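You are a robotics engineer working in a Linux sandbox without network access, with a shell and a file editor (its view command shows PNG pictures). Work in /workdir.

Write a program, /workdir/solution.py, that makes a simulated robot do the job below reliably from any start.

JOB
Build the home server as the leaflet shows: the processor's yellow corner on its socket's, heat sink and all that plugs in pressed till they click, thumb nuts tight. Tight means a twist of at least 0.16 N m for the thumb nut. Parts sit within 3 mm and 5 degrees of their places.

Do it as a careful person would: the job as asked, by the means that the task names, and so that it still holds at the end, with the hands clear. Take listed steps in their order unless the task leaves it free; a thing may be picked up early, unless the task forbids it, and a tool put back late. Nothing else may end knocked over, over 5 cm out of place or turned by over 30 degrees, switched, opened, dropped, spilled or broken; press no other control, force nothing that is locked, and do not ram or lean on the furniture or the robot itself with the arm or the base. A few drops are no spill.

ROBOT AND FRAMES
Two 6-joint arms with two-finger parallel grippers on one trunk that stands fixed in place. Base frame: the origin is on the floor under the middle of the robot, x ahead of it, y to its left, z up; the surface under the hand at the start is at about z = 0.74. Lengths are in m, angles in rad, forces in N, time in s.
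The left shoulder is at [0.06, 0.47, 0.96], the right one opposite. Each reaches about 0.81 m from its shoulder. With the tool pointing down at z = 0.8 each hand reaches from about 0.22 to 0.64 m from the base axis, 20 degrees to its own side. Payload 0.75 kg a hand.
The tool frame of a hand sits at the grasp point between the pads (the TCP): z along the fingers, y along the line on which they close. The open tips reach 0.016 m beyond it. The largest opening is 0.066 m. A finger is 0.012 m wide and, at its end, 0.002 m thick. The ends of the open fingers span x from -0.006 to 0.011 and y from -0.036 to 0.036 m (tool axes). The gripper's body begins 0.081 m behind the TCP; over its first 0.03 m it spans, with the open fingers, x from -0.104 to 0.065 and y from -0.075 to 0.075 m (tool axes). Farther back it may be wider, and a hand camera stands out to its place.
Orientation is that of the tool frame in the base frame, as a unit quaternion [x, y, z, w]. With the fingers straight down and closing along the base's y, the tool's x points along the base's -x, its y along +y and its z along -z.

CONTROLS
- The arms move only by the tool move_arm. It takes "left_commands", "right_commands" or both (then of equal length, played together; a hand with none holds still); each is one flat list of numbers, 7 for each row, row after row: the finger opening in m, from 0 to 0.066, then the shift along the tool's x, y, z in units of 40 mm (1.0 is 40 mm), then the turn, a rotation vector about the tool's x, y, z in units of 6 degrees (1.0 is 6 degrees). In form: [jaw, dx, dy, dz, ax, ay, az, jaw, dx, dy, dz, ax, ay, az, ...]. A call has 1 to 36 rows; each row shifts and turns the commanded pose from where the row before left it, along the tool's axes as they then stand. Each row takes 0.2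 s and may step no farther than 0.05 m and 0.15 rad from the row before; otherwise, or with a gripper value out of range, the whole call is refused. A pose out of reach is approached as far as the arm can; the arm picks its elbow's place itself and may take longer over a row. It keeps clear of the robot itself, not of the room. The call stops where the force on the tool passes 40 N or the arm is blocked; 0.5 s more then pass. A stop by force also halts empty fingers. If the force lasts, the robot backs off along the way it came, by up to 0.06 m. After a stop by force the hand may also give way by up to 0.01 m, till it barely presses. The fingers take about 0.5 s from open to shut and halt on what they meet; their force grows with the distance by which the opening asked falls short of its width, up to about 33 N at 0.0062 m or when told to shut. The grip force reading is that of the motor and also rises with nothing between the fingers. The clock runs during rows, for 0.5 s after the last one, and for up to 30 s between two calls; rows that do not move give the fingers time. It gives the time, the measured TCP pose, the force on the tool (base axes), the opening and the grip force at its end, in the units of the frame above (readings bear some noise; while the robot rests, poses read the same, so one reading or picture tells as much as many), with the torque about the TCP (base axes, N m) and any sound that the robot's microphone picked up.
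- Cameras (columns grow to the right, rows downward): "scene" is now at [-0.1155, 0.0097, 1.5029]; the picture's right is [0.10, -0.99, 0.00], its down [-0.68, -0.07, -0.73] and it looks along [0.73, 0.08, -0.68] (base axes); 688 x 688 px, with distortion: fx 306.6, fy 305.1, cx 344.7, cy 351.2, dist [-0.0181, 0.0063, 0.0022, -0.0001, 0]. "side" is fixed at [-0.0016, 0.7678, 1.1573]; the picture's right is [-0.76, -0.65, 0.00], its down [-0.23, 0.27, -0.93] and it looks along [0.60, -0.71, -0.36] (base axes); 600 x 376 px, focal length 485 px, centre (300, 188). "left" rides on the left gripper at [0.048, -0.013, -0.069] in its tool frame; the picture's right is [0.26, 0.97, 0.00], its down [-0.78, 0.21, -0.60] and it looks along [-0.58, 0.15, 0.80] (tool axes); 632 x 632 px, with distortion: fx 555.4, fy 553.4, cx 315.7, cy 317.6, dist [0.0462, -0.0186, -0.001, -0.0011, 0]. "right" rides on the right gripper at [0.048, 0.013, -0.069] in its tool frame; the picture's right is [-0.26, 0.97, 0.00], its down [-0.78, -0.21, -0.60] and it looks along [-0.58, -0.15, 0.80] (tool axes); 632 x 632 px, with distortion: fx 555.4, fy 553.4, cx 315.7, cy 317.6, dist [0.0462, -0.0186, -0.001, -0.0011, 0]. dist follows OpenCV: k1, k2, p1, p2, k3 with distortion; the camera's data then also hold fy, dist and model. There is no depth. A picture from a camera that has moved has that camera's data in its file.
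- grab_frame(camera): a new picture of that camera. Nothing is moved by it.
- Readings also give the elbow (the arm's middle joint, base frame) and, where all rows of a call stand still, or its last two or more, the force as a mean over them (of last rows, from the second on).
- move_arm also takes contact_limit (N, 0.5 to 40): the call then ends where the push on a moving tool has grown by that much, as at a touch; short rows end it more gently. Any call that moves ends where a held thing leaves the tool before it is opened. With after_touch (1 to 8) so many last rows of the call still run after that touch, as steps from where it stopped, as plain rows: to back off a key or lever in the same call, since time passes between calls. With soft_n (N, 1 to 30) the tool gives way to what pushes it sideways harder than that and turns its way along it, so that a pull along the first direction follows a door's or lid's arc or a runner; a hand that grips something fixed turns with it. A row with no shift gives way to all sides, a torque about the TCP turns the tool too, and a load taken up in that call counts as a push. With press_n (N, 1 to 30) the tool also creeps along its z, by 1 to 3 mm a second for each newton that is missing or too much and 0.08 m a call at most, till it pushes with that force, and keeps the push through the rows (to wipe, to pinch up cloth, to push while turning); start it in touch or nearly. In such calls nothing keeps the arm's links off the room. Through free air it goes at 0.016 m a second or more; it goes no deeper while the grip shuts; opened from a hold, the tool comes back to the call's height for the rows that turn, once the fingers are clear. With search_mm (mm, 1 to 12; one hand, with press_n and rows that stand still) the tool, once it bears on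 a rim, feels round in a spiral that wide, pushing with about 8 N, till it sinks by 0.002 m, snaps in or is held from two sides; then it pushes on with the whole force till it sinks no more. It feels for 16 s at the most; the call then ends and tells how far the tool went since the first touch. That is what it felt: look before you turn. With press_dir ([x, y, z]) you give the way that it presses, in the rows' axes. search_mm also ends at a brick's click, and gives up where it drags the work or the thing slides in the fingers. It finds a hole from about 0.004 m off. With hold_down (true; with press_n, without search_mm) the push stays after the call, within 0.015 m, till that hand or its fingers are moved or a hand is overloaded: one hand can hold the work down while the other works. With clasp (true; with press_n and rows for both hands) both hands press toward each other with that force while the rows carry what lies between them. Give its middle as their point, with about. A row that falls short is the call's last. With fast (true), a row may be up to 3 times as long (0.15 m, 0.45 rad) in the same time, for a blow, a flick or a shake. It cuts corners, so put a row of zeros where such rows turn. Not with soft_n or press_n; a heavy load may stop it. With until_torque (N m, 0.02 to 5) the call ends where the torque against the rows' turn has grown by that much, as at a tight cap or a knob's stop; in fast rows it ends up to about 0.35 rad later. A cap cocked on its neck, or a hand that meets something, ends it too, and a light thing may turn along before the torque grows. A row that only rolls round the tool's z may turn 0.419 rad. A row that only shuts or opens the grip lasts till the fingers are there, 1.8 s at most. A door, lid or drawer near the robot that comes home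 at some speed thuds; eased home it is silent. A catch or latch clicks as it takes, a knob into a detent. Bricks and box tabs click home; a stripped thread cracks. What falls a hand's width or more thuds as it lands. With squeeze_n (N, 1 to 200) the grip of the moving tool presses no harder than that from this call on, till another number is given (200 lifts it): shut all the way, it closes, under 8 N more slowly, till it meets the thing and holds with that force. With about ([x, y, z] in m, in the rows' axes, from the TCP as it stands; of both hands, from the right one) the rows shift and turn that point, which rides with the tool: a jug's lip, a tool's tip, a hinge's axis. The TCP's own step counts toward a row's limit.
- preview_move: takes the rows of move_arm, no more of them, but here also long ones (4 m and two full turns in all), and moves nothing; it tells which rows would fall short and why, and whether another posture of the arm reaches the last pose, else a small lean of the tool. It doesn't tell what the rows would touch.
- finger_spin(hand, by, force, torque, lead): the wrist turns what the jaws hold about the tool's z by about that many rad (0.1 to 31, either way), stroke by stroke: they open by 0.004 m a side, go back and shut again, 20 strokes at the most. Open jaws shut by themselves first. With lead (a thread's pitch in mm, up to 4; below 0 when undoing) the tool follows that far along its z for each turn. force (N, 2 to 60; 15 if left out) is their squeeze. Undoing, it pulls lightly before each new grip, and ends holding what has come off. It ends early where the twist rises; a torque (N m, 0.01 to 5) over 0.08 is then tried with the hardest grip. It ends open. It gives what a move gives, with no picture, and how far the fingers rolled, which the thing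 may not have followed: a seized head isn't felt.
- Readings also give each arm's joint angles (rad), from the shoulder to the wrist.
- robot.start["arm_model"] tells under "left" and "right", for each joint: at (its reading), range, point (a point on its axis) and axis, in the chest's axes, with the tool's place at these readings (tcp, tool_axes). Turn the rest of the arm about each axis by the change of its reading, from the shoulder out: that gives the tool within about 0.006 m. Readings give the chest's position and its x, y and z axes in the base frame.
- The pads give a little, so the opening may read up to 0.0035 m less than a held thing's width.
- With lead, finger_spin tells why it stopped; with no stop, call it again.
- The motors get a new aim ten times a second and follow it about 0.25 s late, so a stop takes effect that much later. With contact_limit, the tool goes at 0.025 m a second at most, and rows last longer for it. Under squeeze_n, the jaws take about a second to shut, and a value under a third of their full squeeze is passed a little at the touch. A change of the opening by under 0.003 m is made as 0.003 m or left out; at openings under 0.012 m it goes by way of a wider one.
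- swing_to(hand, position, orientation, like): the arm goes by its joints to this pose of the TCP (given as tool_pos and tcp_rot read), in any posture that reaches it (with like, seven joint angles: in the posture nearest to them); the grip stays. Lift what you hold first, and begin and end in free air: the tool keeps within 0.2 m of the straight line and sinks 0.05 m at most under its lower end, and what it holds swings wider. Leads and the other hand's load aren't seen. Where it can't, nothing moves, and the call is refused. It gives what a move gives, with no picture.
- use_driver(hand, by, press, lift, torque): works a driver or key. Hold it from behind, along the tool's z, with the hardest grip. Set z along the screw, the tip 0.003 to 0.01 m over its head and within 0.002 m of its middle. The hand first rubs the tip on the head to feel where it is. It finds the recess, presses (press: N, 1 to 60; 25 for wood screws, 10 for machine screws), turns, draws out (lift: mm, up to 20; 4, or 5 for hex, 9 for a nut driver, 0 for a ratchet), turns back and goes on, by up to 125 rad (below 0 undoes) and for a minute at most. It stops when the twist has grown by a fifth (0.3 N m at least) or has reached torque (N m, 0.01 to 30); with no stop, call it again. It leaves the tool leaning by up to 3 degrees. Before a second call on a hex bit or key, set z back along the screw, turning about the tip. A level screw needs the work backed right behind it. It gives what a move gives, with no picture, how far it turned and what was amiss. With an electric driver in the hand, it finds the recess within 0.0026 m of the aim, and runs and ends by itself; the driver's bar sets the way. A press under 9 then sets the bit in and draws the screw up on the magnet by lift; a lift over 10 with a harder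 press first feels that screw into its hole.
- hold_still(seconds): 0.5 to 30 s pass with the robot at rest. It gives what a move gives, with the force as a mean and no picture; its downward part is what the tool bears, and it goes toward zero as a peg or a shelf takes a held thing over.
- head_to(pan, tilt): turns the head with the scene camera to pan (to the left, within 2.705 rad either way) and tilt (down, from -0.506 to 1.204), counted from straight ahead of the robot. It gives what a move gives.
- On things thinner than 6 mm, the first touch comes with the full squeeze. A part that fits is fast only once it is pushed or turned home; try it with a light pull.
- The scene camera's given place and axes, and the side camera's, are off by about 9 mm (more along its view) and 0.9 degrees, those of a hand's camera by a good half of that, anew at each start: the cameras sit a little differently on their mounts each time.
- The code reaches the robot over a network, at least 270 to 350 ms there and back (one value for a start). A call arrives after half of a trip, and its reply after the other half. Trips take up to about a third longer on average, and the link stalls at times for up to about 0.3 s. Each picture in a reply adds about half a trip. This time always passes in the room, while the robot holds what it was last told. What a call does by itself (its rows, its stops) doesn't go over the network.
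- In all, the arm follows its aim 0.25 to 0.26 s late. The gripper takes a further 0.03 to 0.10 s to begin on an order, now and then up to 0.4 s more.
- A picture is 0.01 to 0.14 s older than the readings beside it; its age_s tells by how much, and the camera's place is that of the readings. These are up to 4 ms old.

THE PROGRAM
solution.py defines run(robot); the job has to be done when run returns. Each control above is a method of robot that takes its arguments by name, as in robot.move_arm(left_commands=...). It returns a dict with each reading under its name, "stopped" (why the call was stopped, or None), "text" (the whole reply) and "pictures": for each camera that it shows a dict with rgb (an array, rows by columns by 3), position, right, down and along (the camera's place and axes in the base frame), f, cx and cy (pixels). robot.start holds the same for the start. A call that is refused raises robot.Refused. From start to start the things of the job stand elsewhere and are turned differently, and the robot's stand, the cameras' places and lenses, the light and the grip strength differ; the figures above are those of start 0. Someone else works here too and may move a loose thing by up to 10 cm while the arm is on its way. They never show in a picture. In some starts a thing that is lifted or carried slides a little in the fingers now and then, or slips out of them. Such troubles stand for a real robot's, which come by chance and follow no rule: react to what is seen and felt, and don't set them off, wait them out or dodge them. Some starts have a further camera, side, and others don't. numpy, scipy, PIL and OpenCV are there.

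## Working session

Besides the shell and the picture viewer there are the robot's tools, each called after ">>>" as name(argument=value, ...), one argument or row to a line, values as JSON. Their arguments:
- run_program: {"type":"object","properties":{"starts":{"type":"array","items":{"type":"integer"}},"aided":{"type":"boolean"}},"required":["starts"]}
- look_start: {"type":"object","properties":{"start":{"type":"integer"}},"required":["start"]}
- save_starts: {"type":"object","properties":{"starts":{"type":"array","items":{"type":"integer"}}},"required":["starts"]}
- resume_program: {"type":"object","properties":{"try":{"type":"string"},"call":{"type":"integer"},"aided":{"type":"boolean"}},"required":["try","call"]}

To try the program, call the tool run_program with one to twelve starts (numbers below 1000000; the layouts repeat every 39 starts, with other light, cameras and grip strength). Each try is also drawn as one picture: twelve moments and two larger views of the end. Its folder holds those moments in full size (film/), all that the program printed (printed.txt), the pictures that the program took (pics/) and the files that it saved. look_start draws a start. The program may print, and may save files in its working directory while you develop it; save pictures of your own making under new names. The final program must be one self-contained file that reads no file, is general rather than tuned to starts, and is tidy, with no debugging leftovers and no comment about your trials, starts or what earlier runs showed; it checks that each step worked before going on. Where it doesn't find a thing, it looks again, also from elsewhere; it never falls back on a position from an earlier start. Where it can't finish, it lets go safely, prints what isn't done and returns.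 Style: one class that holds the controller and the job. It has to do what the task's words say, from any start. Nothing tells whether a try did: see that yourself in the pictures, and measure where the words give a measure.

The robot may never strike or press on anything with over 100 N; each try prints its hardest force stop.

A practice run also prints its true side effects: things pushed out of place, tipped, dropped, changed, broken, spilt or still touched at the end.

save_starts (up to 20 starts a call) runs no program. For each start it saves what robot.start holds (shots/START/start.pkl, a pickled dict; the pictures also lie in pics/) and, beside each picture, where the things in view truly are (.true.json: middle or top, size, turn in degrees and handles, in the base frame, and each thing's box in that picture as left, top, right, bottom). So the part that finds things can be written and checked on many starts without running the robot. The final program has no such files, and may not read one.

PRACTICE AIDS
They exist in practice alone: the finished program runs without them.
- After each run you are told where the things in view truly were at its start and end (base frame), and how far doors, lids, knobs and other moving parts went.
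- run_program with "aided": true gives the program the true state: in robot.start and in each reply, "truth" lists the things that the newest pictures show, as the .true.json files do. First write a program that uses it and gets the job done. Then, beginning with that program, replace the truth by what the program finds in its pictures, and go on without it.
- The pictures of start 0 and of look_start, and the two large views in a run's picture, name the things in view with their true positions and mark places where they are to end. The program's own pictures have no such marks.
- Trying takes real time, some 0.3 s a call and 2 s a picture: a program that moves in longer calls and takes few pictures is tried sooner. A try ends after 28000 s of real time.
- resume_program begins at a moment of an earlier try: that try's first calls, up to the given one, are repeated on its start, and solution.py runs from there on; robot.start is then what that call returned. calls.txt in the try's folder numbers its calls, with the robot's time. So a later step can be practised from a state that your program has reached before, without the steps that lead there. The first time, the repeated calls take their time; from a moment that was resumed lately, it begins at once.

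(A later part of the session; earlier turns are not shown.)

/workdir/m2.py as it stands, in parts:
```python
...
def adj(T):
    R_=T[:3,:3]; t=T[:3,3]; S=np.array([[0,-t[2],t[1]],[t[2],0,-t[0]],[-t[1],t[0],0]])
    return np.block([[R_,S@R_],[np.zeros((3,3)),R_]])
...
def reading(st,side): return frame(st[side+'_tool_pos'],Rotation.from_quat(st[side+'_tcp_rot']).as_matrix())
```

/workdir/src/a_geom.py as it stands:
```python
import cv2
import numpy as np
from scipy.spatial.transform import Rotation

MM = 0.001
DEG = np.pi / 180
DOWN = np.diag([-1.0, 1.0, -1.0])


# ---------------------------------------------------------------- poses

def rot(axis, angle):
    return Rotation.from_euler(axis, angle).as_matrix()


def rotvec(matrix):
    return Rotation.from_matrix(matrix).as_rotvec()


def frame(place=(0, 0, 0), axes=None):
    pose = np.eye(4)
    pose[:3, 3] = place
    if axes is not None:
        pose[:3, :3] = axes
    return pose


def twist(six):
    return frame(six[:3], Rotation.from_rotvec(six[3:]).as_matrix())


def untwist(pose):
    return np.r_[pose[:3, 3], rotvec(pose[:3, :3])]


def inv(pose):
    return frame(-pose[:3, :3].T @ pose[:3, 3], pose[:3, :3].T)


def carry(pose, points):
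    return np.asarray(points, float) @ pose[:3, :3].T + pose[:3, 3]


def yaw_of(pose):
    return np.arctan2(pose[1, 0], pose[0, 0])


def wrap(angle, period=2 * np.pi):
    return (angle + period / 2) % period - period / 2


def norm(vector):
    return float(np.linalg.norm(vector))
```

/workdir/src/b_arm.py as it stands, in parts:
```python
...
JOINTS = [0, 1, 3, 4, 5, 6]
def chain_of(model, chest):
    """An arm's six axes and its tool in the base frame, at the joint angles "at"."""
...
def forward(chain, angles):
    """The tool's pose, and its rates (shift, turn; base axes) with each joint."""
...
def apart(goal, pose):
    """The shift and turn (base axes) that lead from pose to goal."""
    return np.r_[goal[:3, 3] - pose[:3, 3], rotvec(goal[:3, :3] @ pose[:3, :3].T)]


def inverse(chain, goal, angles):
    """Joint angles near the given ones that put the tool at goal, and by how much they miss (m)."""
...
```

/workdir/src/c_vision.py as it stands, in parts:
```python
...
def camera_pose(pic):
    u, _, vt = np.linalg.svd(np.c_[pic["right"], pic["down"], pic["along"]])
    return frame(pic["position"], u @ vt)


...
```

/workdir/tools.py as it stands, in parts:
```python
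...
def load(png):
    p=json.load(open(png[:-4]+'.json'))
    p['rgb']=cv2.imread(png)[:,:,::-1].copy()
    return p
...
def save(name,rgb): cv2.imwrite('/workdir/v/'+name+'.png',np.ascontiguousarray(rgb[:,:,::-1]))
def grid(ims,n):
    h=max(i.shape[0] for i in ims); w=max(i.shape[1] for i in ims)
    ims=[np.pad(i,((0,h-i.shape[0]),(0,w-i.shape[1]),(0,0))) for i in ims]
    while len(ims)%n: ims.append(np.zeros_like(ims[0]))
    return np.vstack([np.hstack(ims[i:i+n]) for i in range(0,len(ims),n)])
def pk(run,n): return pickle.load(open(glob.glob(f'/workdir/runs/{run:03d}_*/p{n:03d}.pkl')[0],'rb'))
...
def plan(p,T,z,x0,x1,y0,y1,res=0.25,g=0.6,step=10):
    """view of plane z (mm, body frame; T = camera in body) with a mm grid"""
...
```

View /workdir/v/m.png

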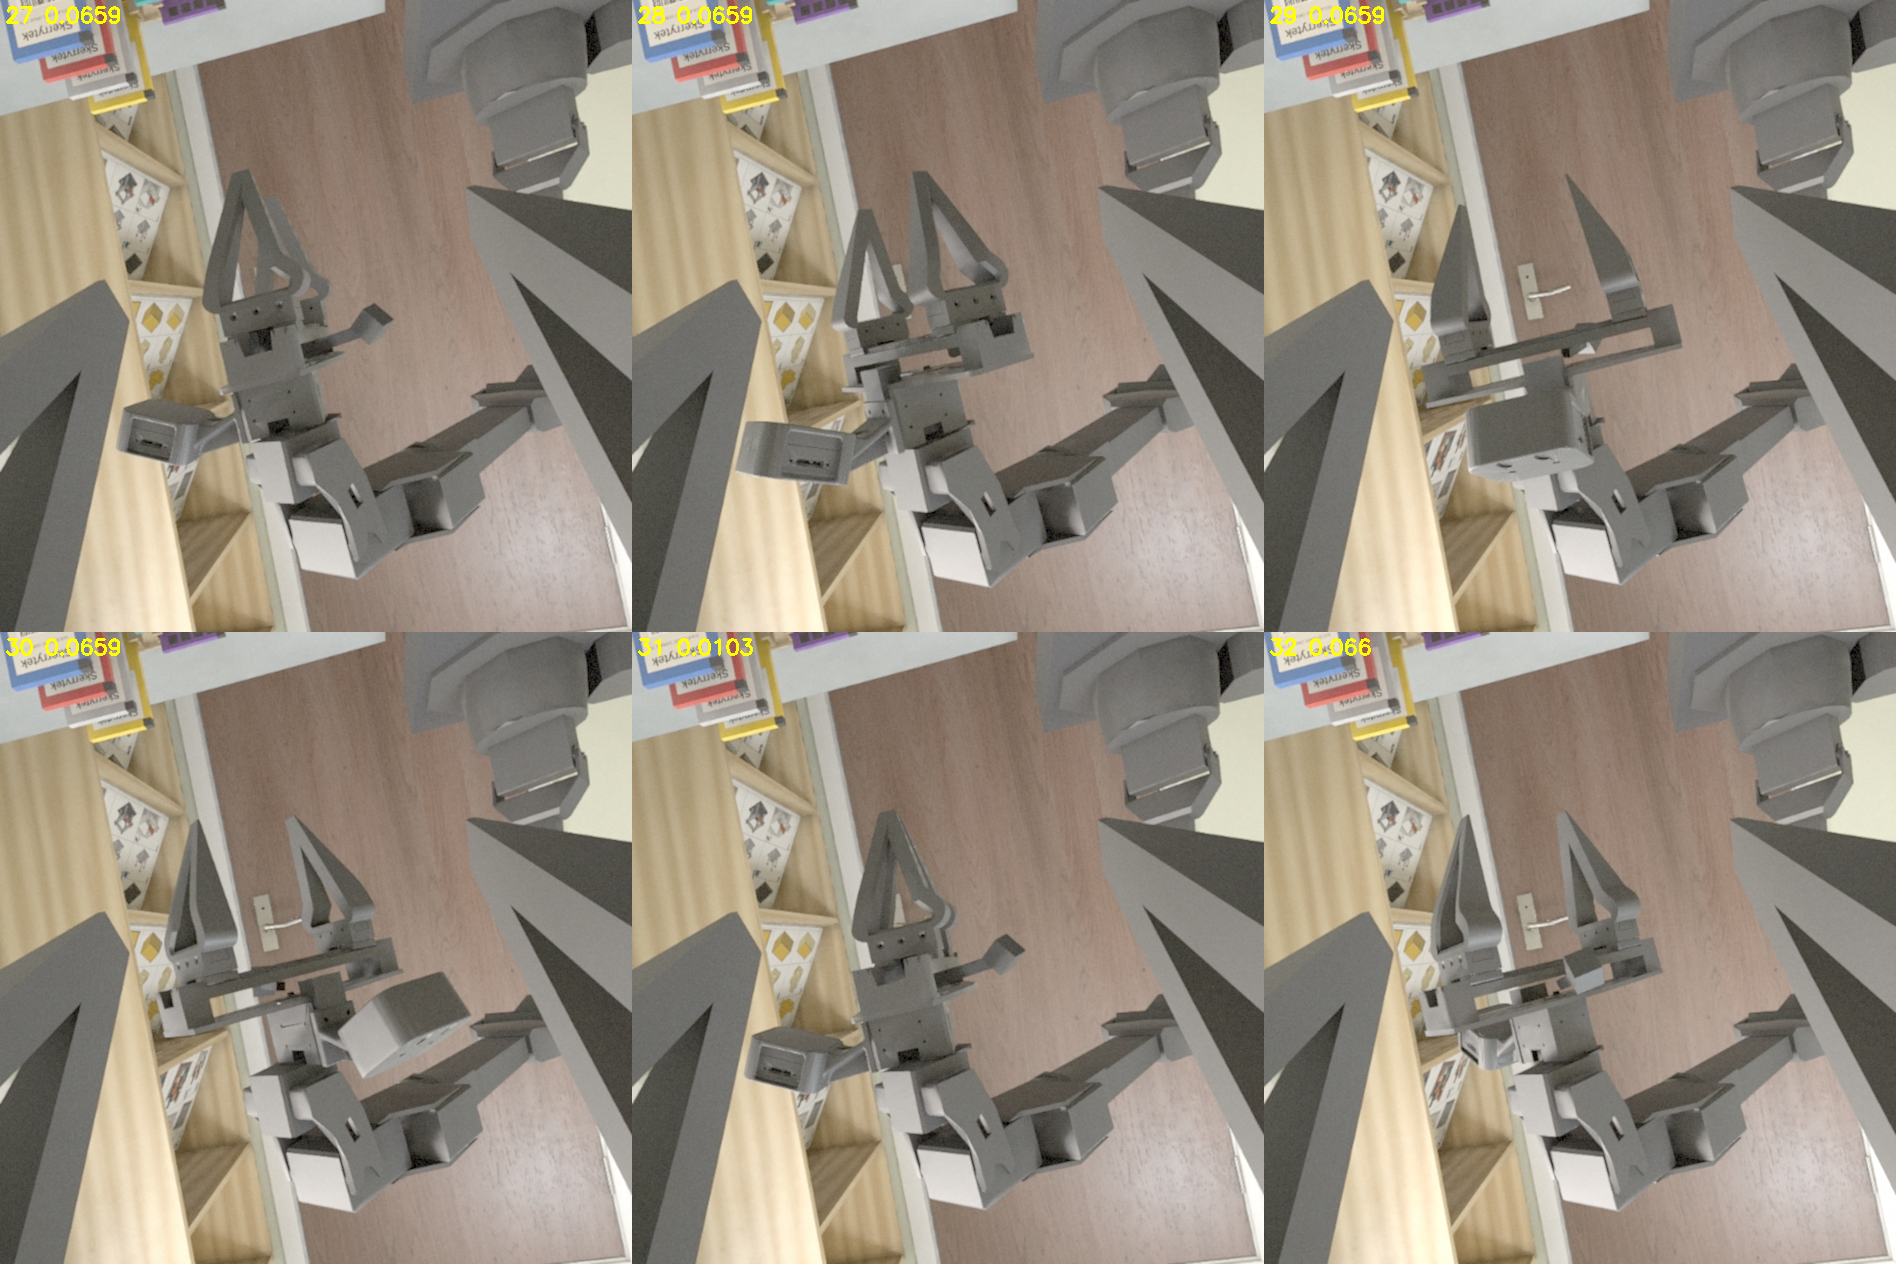

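View /workdir/v/m2.png

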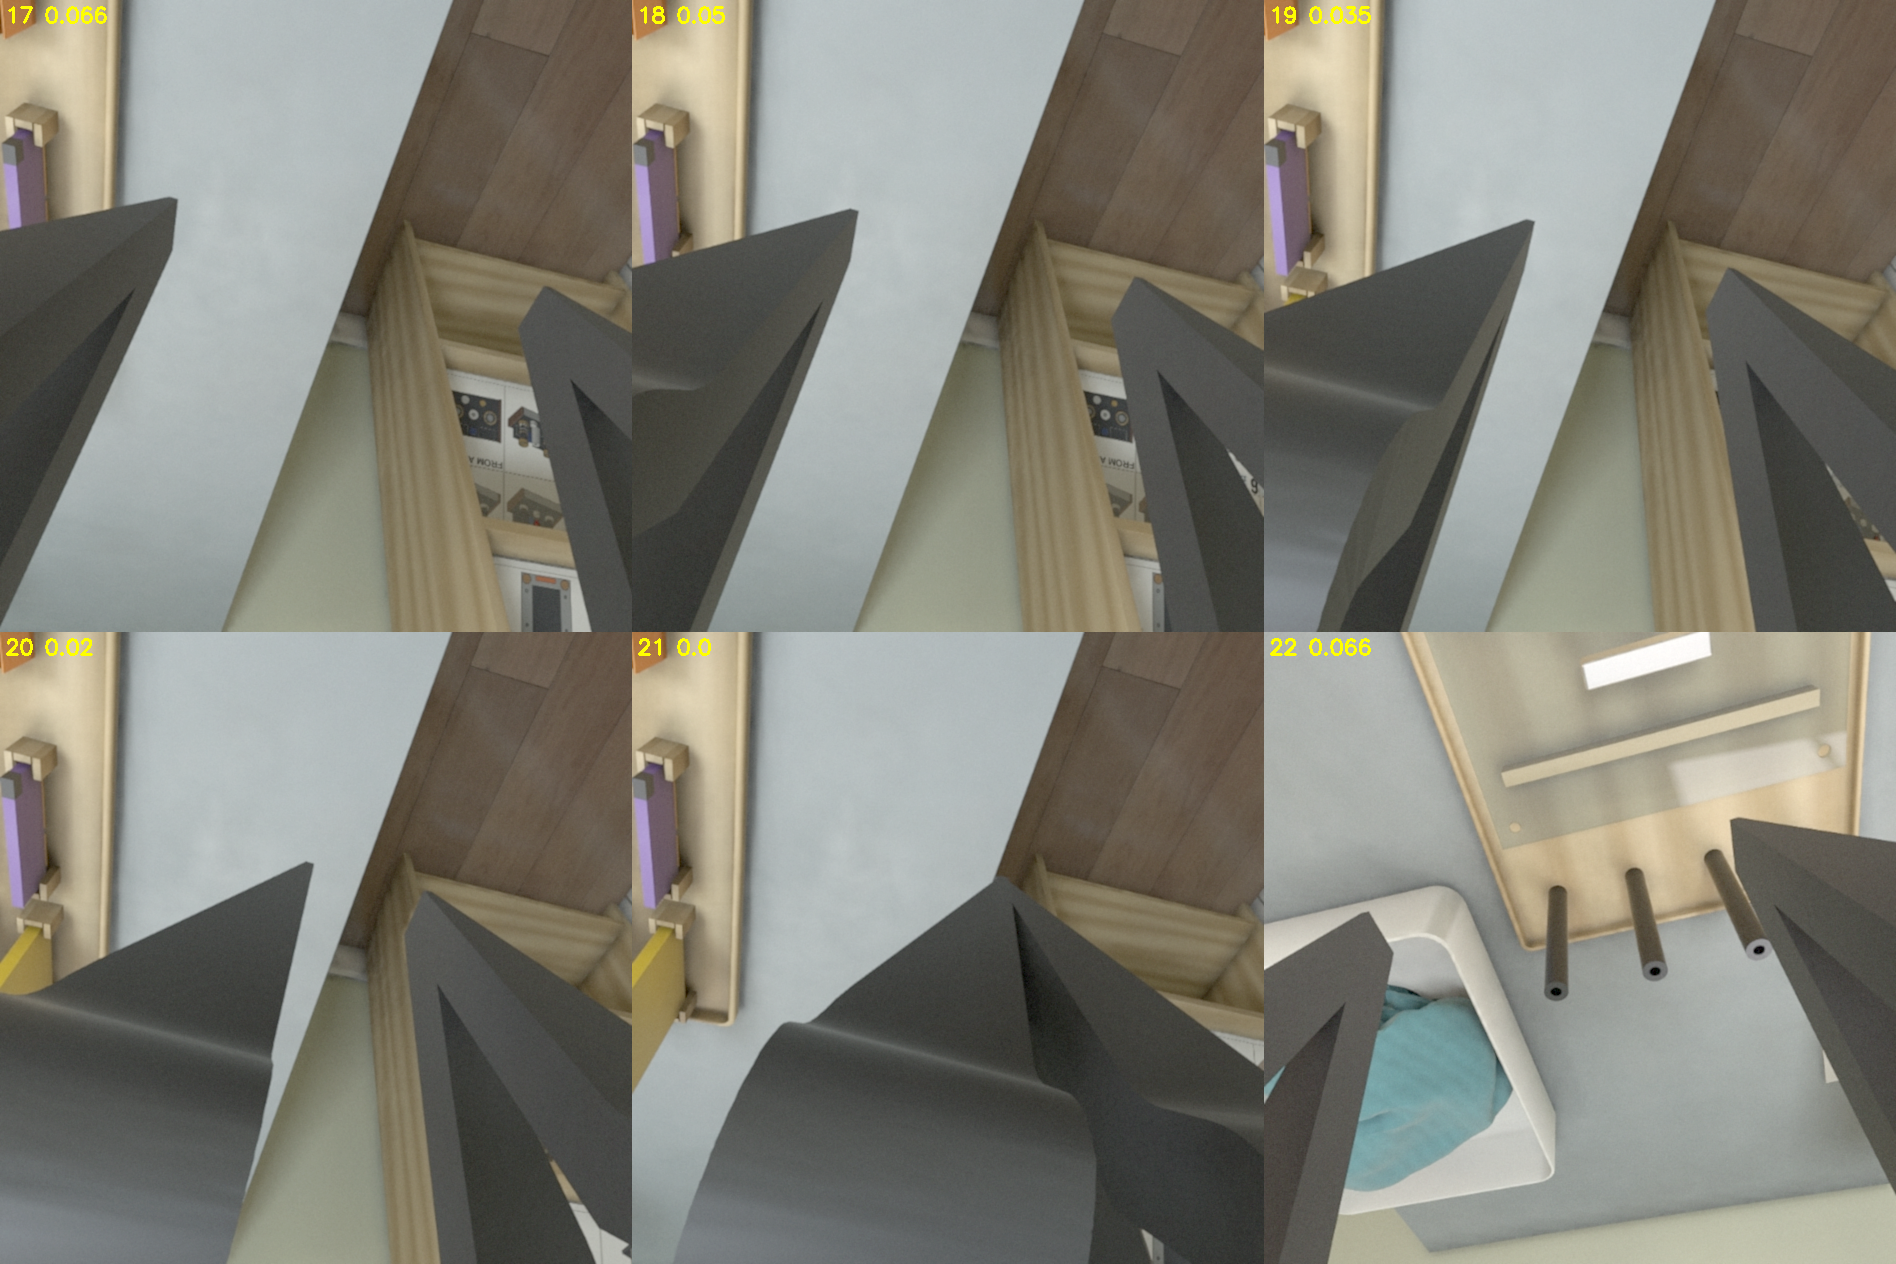

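```bash
cd /workdir; cat > a10.py <<'E'
from m2 import *
from scipy.optimize import least_squares
obs=pickle.load(open('a8.pkl','rb')); st=pickle.load(open('shots/35/start.pkl','rb'))
S=np.array([MM]*3+[DEG]*3); CH={s:chain_of(st['arm_model'][s],np.array([0,0,0.96])) for s in('left','right')}
X0={s:inv(reading(st,s))@camera_pose(st['pictures'][s]) for s in CH}
for s in CH: print(X0[s][:3,3]*1000, apart(reading(st,s),CH[s]['tool'])/S)
def qof(C,side,q): return inverse(CH[side],C@inv(X0[side]),q)[0]
for o in obs: o['qc']=qof(o['C'],o['side'],o['q'])
def tool(x,side,q): k=12*(side=='right'); return forward(CH[side],q+x[k:k+6]*DEG)[0]
def mount(x,side): k=12*(side=='right'); return X0[side]@twist(x[k+6:k+12]*S)
def pred(x,o):
    B=frame([0.404+x[24]*MM,-0.019+x[25]*MM,0.74+x[30]*MM],rot('z',(-89+x[26])*DEG)) if o['name']=='c' else frame([0.4+x[27]*MM,0.26+x[28]*MM,0.74+x[30]*MM],rot('z',(-90+x[29])*DEG))
    return inv(tool(x,o['side'],o['qc'])@mount(x,o['side']))@B
sig=np.r_[([2]*6+[4]*3+[.6]*3)*2,5,5,3,5,5,3,1]
def res(x):
    r=[]
    for o in obs:
        e=untwist(inv(o['pose'])@pred(x,o)); A=adj(inv(o['pose']))
        Cv=np.linalg.inv(o['info']+np.eye(6))*4+A@np.diag((np.array([.3]*3+[.08]*3)*S)**2)@A.T
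        r.append(np.linalg.solve(np.linalg.cholesky(Cv),e))
    return np.r_[np.concatenate(r),x/sig]
s=least_squares(res,np.zeros(31)); x=s.x; print(s.cost,x[:12],x[12:24],x[24:],sep='\n'); print(np.sqrt(np.diag(np.linalg.inv(s.jac.T@s.jac))))
print([mount(x,s)[:3,3]*1000 for s in CH])
pickle.dump({s:(x[12*(s=='right'):][:6]*DEG,mount(x,s)) for s in CH},open('cal35.pkl','wb'))
ims=[]
for i,ax in((27,'y'),(31,'y'),(29,'x'),(32,'x')):
    p=pk(6,i); q=lambda s:np.array(p['st'][s+'_joint angles'])[JOINTS]
    C=inv(tool(x,'left',q('left')))@tool(x,'right',qof(camera_pose(p),'right',q('right')))@mount(x,'right'); print(C[:3,3])
    A=frame(axes=np.array([[1,0,0],[0,0,1],[0,-1,0.]]) if ax=='y' else np.array([[0,1,0],[0,0,1],[1,0,0.]]))
    ims.append(plan(p,A@C,0,-120,110,-210,30,0.3,0.5,20))
save('m',grid(ims,2))
E
python3 a10.py
```

```text
[ 47.4  -12.07 -68.83] [ 0.2  -0.3   0.   -0.02  0.01 -0.07]
[ 47.16  11.53 -69.25] [-0.1  -0.3   0.1   0.01  0.04 -0.06]
57.092115096507854
[ 1.   -0.12  0.35 -1.85 -1.74  1.17 -7.15 -4.47 -3.85  0.07 -0.19 -0.1 ]
[-0.06  0.1  -0.4   0.19  0.2  -0.83  3.69 -3.05 -4.95  0.11  0.67  0.32]
[ 1.95 -1.   -0.35  3.39 -0.69 -0.34  0.29]
[0.03 0.04 0.07 0.03 0.06 0.57 0.56 0.24 0.3  0.03 0.34 0.46 0.03 0.06 0.08 0.03 0.05 0.57 0.56 0.28 0.34 0.04 0.34 0.46 0.26 0.22 0.04 0.27 0.24 0.05 0.49]
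[array([ 51.24, -20.49, -69.26]), array([ 51.46,  16.47, -71.4 ])]
[ 0.07 -0.33 -0.08]
[ 0.06 -0.33 -0.08]
[-0.33 -0.07 -0.07]
[ 0.28 -0.18 -0.08]
```

View /workdir/v/m.png

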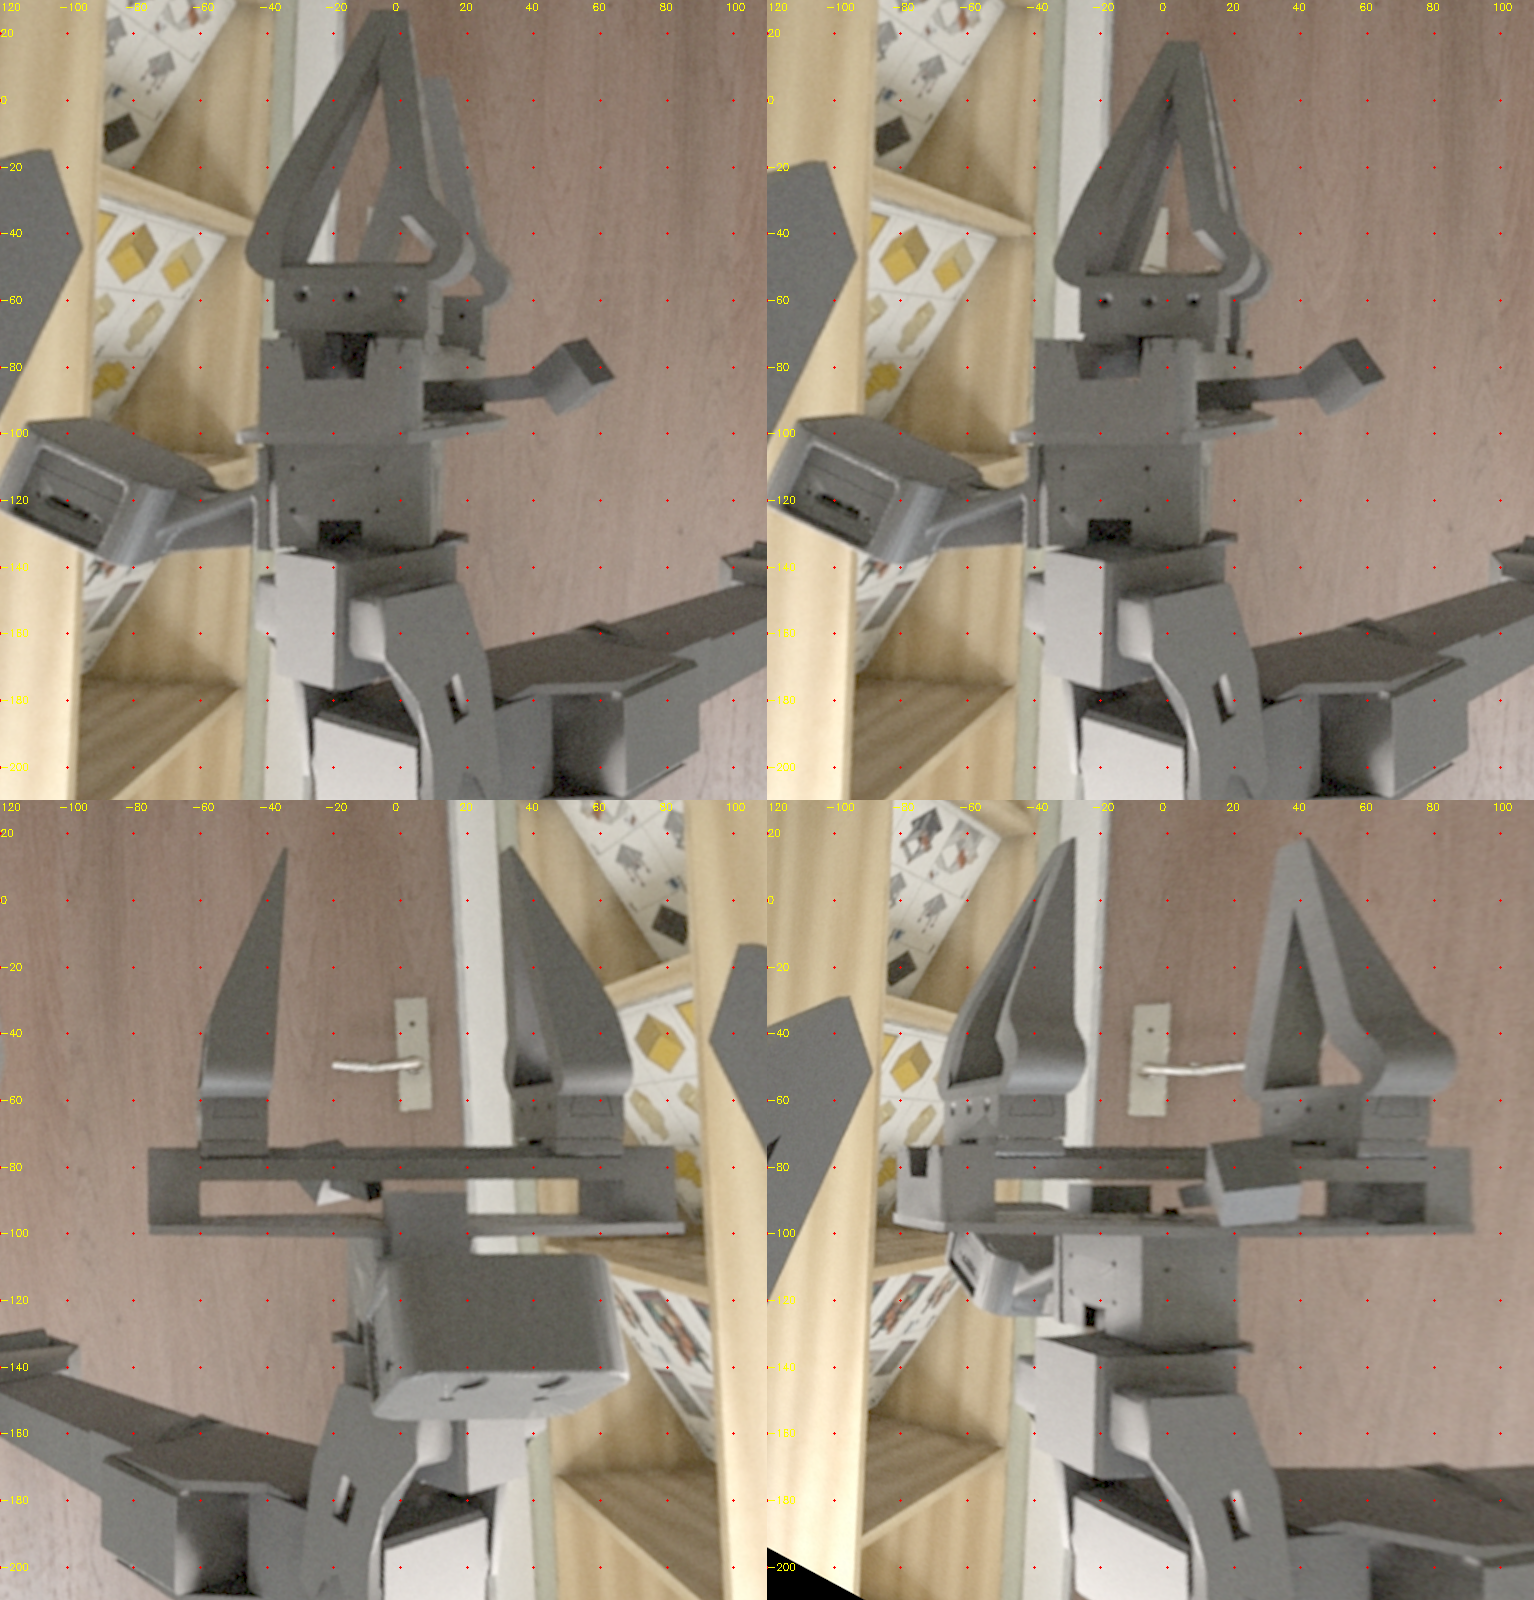

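```bash
cd /workdir; cat > a11.py <<'E'
from m2 import *
st=pickle.load(open('shots/35/start.pkl','rb')); ch=chain_of(st['arm_model']['left'],np.array([0,0,0.96]))
L=pickle.load(open('runs/007_start35/log.pkl','rb'))
D=[];T=[]
for e in L:
    if len(e)<4 or 'left_commands' not in e[1]: continue
    r=e[2]; q=inverse(ch,reading(r,'left'),np.array(r['left_joint angles'])[JOINTS])[0]; p,Rm=e[3]['left']
    qc=inverse(ch,frame(p,Rm),q)[0]; J=forward(ch,q)[1]
    D.append(qc-q); T.append(J.T@np.r_[r['left_force'],r['left_moment']])
D=np.array(D);T=np.array(T)
for j in range(6):
    k=np.polyfit(D[:,j],T[:,j],1); print(j,k,'res',np.std(T[:,j]-np.polyval(k,D[:,j])),'range',np.percentile(D[:,j],[2,50,98])*1000,np.percentile(T[:,j],[2,50,98]))
print(L[3][2]['text'])
for e in pickle.load(open('runs/005_start35/log.pkl','rb')):
    r=e[2]
    if 'left_force' in r: print(r['t'],r['left_tool_pos'],r['left_force'],r['left_moment'],r['right_force'],r['stopped'])
E
python3 a11.py
```

```text
0 [-53.36   0.04] res 0.45002264439028095 range [-4.57 -0.6   5.09] [-1.03  0.13  0.88]
1 [50.97  0.87] res 1.1398917509777815 range [-28.   -15.11  -1.07] [-1.62 -0.16  2.22]
2 [-260.73    0.03] res 1.9755312389817872 range [-11.86   1.81  15.33] [-3.85 -1.13  4.17]
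3 [-14.75   0.24] res 0.1621341717866878 range [11.35 13.87 16.05] [-0.29  0.02  0.3 ]
4 [148.64   0.28] res 1.9382382370382074 range [-10.42  -3.55   2.28] [-3.25 -1.    3.25]
5 [-19.31  -0.04] res 0.039926619168270255 range [-7.79 -3.45  4.93] [-0.13  0.02  0.15]
t: 8.6
left_tool_pos: [0.3651, 0.0111, 0.9092]
left_tcp_rot: [0.004, 0.996, 0.005, 0.091]
left_force: [0.8, -2.4, 3.3]
left_mean force: [1.29, -2.57, 3.09]
left_moment: [0.09, 0.17, -0.09]
left_finger_gap: 0.066
left_grip_force: 0.1
left_joint angles: [1.042, 0.693, 0.0, 1.037, -0.166, 1.33, 1.066]
left_elbow: [0.1799, 0.2651, 1.1529]
right_tool_pos: [0.35, -0.3488, 1.0479]
right_tcp_rot: [0.0, 1.0, 0.006, -0.004]
right_force: [5.7, 3.9, 2.8]
right_mean force: [6.11, 3.43, 2.59]
right_moment: [-0.07, 0.08, -0.12]
right_finger_gap: 0.066
right_grip_force: 0.1
right_joint angles: [0.387, -0.145, 0.0, 1.775, 0.016, 1.517, 0.386]
right_elbow: [0.075, -0.464, 1.2648]
chest position: [-0.0001, -0.0001, 0.96]
chest axes: [[1.0, 0.0, 0.0], [0.0, 1.0, 0.0], [0.0, 0.0, 1.0]]
head pan, tilt: [-0.066, 0.794]
1.3 [0.3523, 0.3989, 1.0499] [7.2, -3.2, 2.6] [0.08, -0.13, 0.1] [1.2, 3.2, 1.0] None
3.1 [0.3518, 0.3993, 1.0499] [7.3, -2.7, 1.6] [0.03, -0.12, 0.13] [6.5, 10.1, 0.2] None
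5.6 [0.3513, 0.3995, 1.0496] [6.1, -2.8, 1.5] [0.07, -0.11, 0.1] [0.5, 1.9, 4.2] None
7.8 [0.3511, 0.3997, 1.0495] [5.7, -2.5, 1.7] [0.04, -0.09, 0.14] [-2.4, -3.5, 6.6] None
10.5 [0.3509, 0.3998, 1.0495] [5.1, -1.9, 1.5] [0.01, -0.11, 0.11] [-4.8, -8.2, -10.3] None
14.0 [0.351, 0.3999, 1.0494] [4.9, -1.6, 0.2] [0.06, -0.06, 0.1] [5.9, 6.4, -20.2] None
17.6 [0.3508, 0.4, 1.0494] [3.7, -1.3, 0.1] [0.03, -0.08, 0.07] [0.9, 2.5, -4.7] None
21.4 [0.3506, 0.4001, 1.0495] [3.7, -1.5, 0.6] [0.03, -0.07, 0.1] [-20.2, -18.4, 5.1] None
25.6 [0.3505, 0.4002, 1.0495] [2.1, -1.4, -0.5] [0.05, -0.03, 0.1] [-20.1, -15.1, 6.8] None
28.1 [0.3503, 0.4002, 1.0495] [3.1, -0.9, 0.7] [0.03, -0.04, 0.09] [-7.4, -7.7, 0.9] None
29.6 [0.3503, 0.4002, 1.0495] [3.6, -1.0, 1.0] [-0.01, -0.02, 0.08] [0.4, -0.1, -5.6] None
31.9 [0.3502, 0.4003, 1.0496] [1.9, -1.9, 0.4] [0.0, -0.03, 0.09] [7.9, 2.8, 2.7] None
34.1 [0.2795, 0.2612, 0.8343] [1.4, 0.7, 3.2] [0.06, 0.08, -0.05] [7.8, 3.7, 2.6] None
39.0 [0.2769, 0.2592, 0.7602] [1.3, -1.3, -0.3] [0.0, -0.04, -0.05] [0.2, -0.4, -0.6] stopped in row 16 (left hand): the force on the tool changed by as much as was asked; the commanded pose now lies on the row's line, as far along as the tool got
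42.6 [0.2428, 0.2613, 0.7629] [9.6, -3.2, -2.9] [0.18, 0.08, -0.17] [0.5, 0.3, -0.6] None
45.4 [0.2381, 0.2626, 0.9067] [-0.5, -0.2, -4.6] [-0.01, -0.11, 0.11] [-0.2, 0.1, 0.2] None
```

```bash
cd /workdir; cat >> a11.py <<'E'
print('----')
A=[];B=[]
for e in L:
    if len(e)<4 or 'left_commands' not in e[1]: continue
    r=e[2]; q=inverse(ch,reading(r,'left'),np.array(r['left_joint angles'])[JOINTS])[0]; p,Rm=e[3]['left']
    qc=inverse(ch,frame(p,Rm),q)[0]; J=forward(ch,q)[1]; W=-np.linalg.inv(J.T)
    A.append(np.c_[W*(qc-q),W]); B.append(np.r_[r['left_force'],r['left_moment']])
A=np.array(A)[3:];B=np.array(B)[3:]
for nm,sl in(('force',slice(0,3)),('moment',slice(3,6))):
    a=A[:,sl].reshape(-1,12);b=B[:,sl].ravel(); k=np.linalg.lstsq(a,b,rcond=1e-6)[0]; print(nm,k,np.std(a@k-b),np.std(b))
d=np.array(D)[3:62]; X=np.c_[d,np.ones(len(d))]
k=np.linalg.lstsq(X,B[:59],rcond=None)[0]; print(k.T,np.std(X@k-B[:59],0)); print(-np.linalg.inv(J.T))
E
python3 a11.py | sed -n '/----/,$p'
```

```text
----
force [  48.22  166.81  123.62 3165.15 -275.95    7.43  -41.41  116.89  114.7   -91.13  120.65   18.22] 2.7619610148302356 6.096725400907908
moment [-18.27  -0.55   7.08   9.85  -1.23  18.77   3.82   8.73   3.37   1.57  -1.28   0.04] 0.056383358914515 0.08124323277124966
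[[  271.61  -341.76   715.59  -102.05   890.42   -45.7      0.03]
 [ -301.84   588.99 -1194.06   307.61 -1420.25   245.      -0.97]
 [   92.54   150.35   347.92    30.09   211.71    13.89     2.04]
 [   11.06     0.07     9.03     7.61    -7.64    -5.08    -0.15]
 [    2.21     0.46     4.39    -8.47    -5.58     5.37     0.15]
 [    5.52     1.11     3.42   -30.99    -0.31   -29.54     0.37]] [1.56 2.66 0.77 0.07 0.04 0.03]
[[ 1.57 -2.37  4.35 -0.17 -1.7   1.9 ]
 [ 0.96  3.86 -7.09  0.07  3.34  0.42]
 [-0.    0.76  1.99 -0.1  -2.71  0.46]
 [-0.19 -0.76  1.38  0.49 -1.5  -0.03]
 [ 0.31 -0.44  0.92 -0.93 -0.92  0.62]
 [-0.02 -0.14  0.27  0.06 -0.28 -1.  ]]
```

```bash
cd /workdir; cat > a12.py <<'E'
from m2 import *
st=pickle.load(open('shots/35/start.pkl','rb')); ch=chain_of(st['arm_model']['left'],np.array([0,0,0.96])); S=np.array([MM]*3+[DEG]*3)
X0=inv(ch['tool'])@camera_pose(st['pictures']['left']); print(X0[:3,3]*1000)
for i in range(0,73,3):
    p=pk(7,i); R_=reading(p['st'],'left'); q=np.array(p['st']['left_joint angles'])[JOINTS]
    qc=inverse(ch,camera_pose(p)@inv(X0),q)[0]; qr=inverse(ch,R_,q)[0]
    print(untwist(inv(X0)@inv(R_)@camera_pose(p))/S,'qc-q',(qc-q)*1000,'qr-q',(qr-q)*1000,'qc/step',np.round(((qc-ch['at'])/(2*np.pi/4096)+.5)%1-.5,2))
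E
python3 a12.py
```

```text
[ 47.19 -12.29 -68.85]
[-0.1   0.03  0.18  0.03  0.09 -0.06] qc-q [-0.27 -0.23  0.54 -0.85 -0.24  0.34] qr-q [ 0.08 -1.03  1.59 -1.23 -1.23 -1.02] qc/step [-0.43 -0.18 -0.03  0.15  0.27  0.07]
[ 0.45  0.2   0.15  0.03  0.05 -0.07] qc-q [-0.36 -0.17  0.77  1.23  0.07 -0.19] qr-q [ 0.5   1.65 -2.47  0.66  1.5  -0.99] qc/step [ 0.21 -0.18 -0.19  0.2  -0.22 -0.27]
[ 0.33 -0.17  0.21  0.   -0.02 -0.01] qc-q [-1.12 -2.2   2.58  0.97 -1.4   0.2 ] qr-q [-0.85 -0.88 -0.74  0.87  1.04  0.2 ] qc/step [-0.24  0.41 -0.22  0.03 -0.22 -0.02]
[ 0.43 -0.43 -0.08 -0.01 -0.01 -0.01] qc-q [-0.68 -2.71  4.51  0.64 -1.52  1.12] qr-q [-1.11 -0.61 -0.21  0.82  1.21  0.26] qc/step [ 0.04  0.08 -0.31 -0.19  0.39 -0.42]
[ 0.2  -0.39  0.04 -0.03  0.   -0.05] qc-q [ 0.37 -2.35  2.62  1.03 -1.11 -0.25] qr-q [-0.04 -0.99 -0.86  1.52  1.52 -1.9 ] qc/step [0.38 0.31 0.19 0.07 0.1  0.29]
[ 0.2  -0.01 -0.18  0.02  0.04 -0.06] qc-q [-0.83 -2.43  3.47  0.28 -2.58  0.89] qr-q [-0.86 -1.19  1.56 -0.08 -2.   -0.41] qc/step [-0.49 -0.05  0.31 -0.42  0.49  0.3 ]
[ 0.3  -0.36  0.18  0.01  0.04 -0.06] qc-q [-0.22 -0.74  4.02  0.11 -2.77  1.57] qr-q [-0.18  0.51  0.42 -0.06 -0.46  0.02] qc/step [-0.09 -0.25 -0.33  0.46  0.36 -0.26]
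[ 0.39 -0.21 -0.07 -0.06  0.04 -0.08] qc-q [-0.58 -1.99  4.17  0.04 -1.92  1.19] qr-q [-0.92  0.29 -0.26  1.08  0.52 -1.28] qc/step [-0.33 -0.07  0.47  0.42 -0.08  0.5 ]
[ 0.63 -0.59  0.49 -0.02  0.09 -0.09] qc-q [-0.36 -1.16  6.6   0.01 -3.63  1.93] qr-q [-0.21  1.13 -0.15  0.68  0.64 -1.03] qc/step [ 0.2   0.17 -0.13  0.4   0.24 -0.32]
[ 0.27  0.07 -0.3   0.01 -0.01 -0.04] qc-q [ 1.05 -1.46  3.24 -0.09 -1.8   1.24] qr-q [ 0.98  0.37  0.77 -0.45 -0.69  0.79] qc/step [-0.18  0.33  0.29  0.33  0.44  0.23]
[-0.17  0.05 -0.09 -0.01  0.05 -0.13] qc-q [ 1.2  -1.65  1.13 -0.45 -1.11  1.32] qr-q [ 1.12 -1.34  0.91 -0.48 -0.47 -1.02] qc/step [-0.08  0.2  -0.21  0.1   0.1   0.28]
[ 0.03  0.07 -0.13  0.08  0.1  -0.07] qc-q [-0.55 -0.75  0.46 -0.09 -0.49  1.  ] qr-q [-0.27 -0.69  0.71 -1.37 -1.75 -0.31] qc/step [ 0.08 -0.26 -0.34  0.33  0.37  0.07]
[ 0.19 -0.18 -0.12  0.07  0.11 -0.05] qc-q [ 0.6  -1.64  3.13 -0.32 -1.85  1.23] qr-q [ 0.56 -1.07  1.81 -1.18 -2.42 -0.57] qc/step [-0.17  0.03 -0.03  0.19  0.04  0.22]
[ 0.35 -0.29  0.    0.07 -0.05 -0.06] qc-q [ 0.79 -1.41  3.2  -0.28  0.09  1.02] qr-q [ 0.99  0.69 -1.46 -1.66  3.71  0.82] qc/step [-0.04  0.18 -0.12  0.21  0.44  0.08]
[ 0.44 -0.05  0.08 -0.02  0.03 -0.07] qc-q [ 0.75 -1.01  2.22 -0.48 -0.32  0.63] qr-q [ 0.99  1.2  -2.09 -0.21  2.16 -0.78] qc/step [-0.07  0.14  0.11  0.08  0.18 -0.17]
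[ 0.09 -0.11  0.11  0.02  0.11 -0.06] qc-q [ 0.35 -1.91  3.28 -0.21 -1.73  0.54] qr-q [ 0.5  -1.83  2.56 -0.39 -2.06 -1.33] qc/step [-0.33 -0.45 -0.2   0.25 -0.18 -0.23]
[ 0.03  0.01  0.01  0.01  0.13 -0.02] qc-q [ 0.53 -0.29  1.53 -0.36 -0.37  0.4 ] qr-q [ 0.56 -0.81  2.46 -0.2  -2.44 -1.12] qc/step [-0.21  0.3  -0.34  0.16 -0.25 -0.33]
[ 0.35 -0.51  0.22 -0.01  0.01 -0.01] qc-q [ 0.69 -0.91  4.   -0.39 -2.29  2.36] qr-q [ 0.48  0.37 -0.12 -0.12  0.52  1.42] qc/step [-0.11 -0.1   0.23  0.14 -0.37 -0.35]
[ 0.34 -0.2   0.27  0.05  0.06 -0.03] qc-q [ 0.3  -1.16  4.66 -0.55 -1.83  2.05] qr-q [ 0.78 -0.34  1.94 -1.21 -0.55  1.37] qc/step [-0.36  0.08  0.22  0.03  0.06  0.45]
[ 0.52 -0.17 -0.    0.02  0.06 -0.  ] qc-q [ 0.48 -1.9   4.45 -0.38  0.1   0.32] qr-q [ 0.6  -0.13  0.75 -0.54  1.16 -0.51] qc/step [-0.24 -0.4   0.34  0.15  0.37 -0.38]
[ 0.06 -0.03  0.2  -0.02  0.03 -0.12] qc-q [ 0.65 -2.07  3.07 -0.9  -0.16  0.79] qr-q [ 0.94 -1.24  1.05 -0.77  1.91 -1.16] qc/step [-0.13  0.49 -0.21 -0.19 -0.28 -0.07]
[ 0.29 -0.28  0.05  0.02  0.11 -0.04] qc-q [ 0.34 -0.67  1.88 -0.18 -1.83  0.79] qr-q [ 0.27  0.16 -0.45 -0.19 -1.45 -1.22] qc/step [0.02 0.12 0.09 0.27 0.03 0.24]
[ 0.54 -0.1   0.16  0.05 -0.04  0.04] qc-q [ 0.45 -1.17  2.24  0.78 -1.1   1.44] qr-q [ 1.03  0.28 -1.07 -0.11  0.85  3.  ] qc/step [-0.4   0.32 -0.15 -0.36  0.25  0.05]
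[ 0.3  -0.17  0.    0.02 -0.08 -0.03] qc-q [-0.23 -1.34  3.79  0.42 -1.79  2.52] qr-q [-0.14  0.74 -0.49 -0.13  1.6   2.77] qc/step [ 0.33  0.22 -0.49 -0.33  0.02 -0.06]
[ 0.33 -0.02  0.06 -0.   -0.02 -0.03] qc-q [-0.81 -2.65  2.4  -0.31 -0.36  0.98] qr-q [-0.55 -0.96 -0.92 -0.41  1.87  0.88] qc/step [-0.47 -0.24 -0.41 -0.2   0.01  0.41]
```

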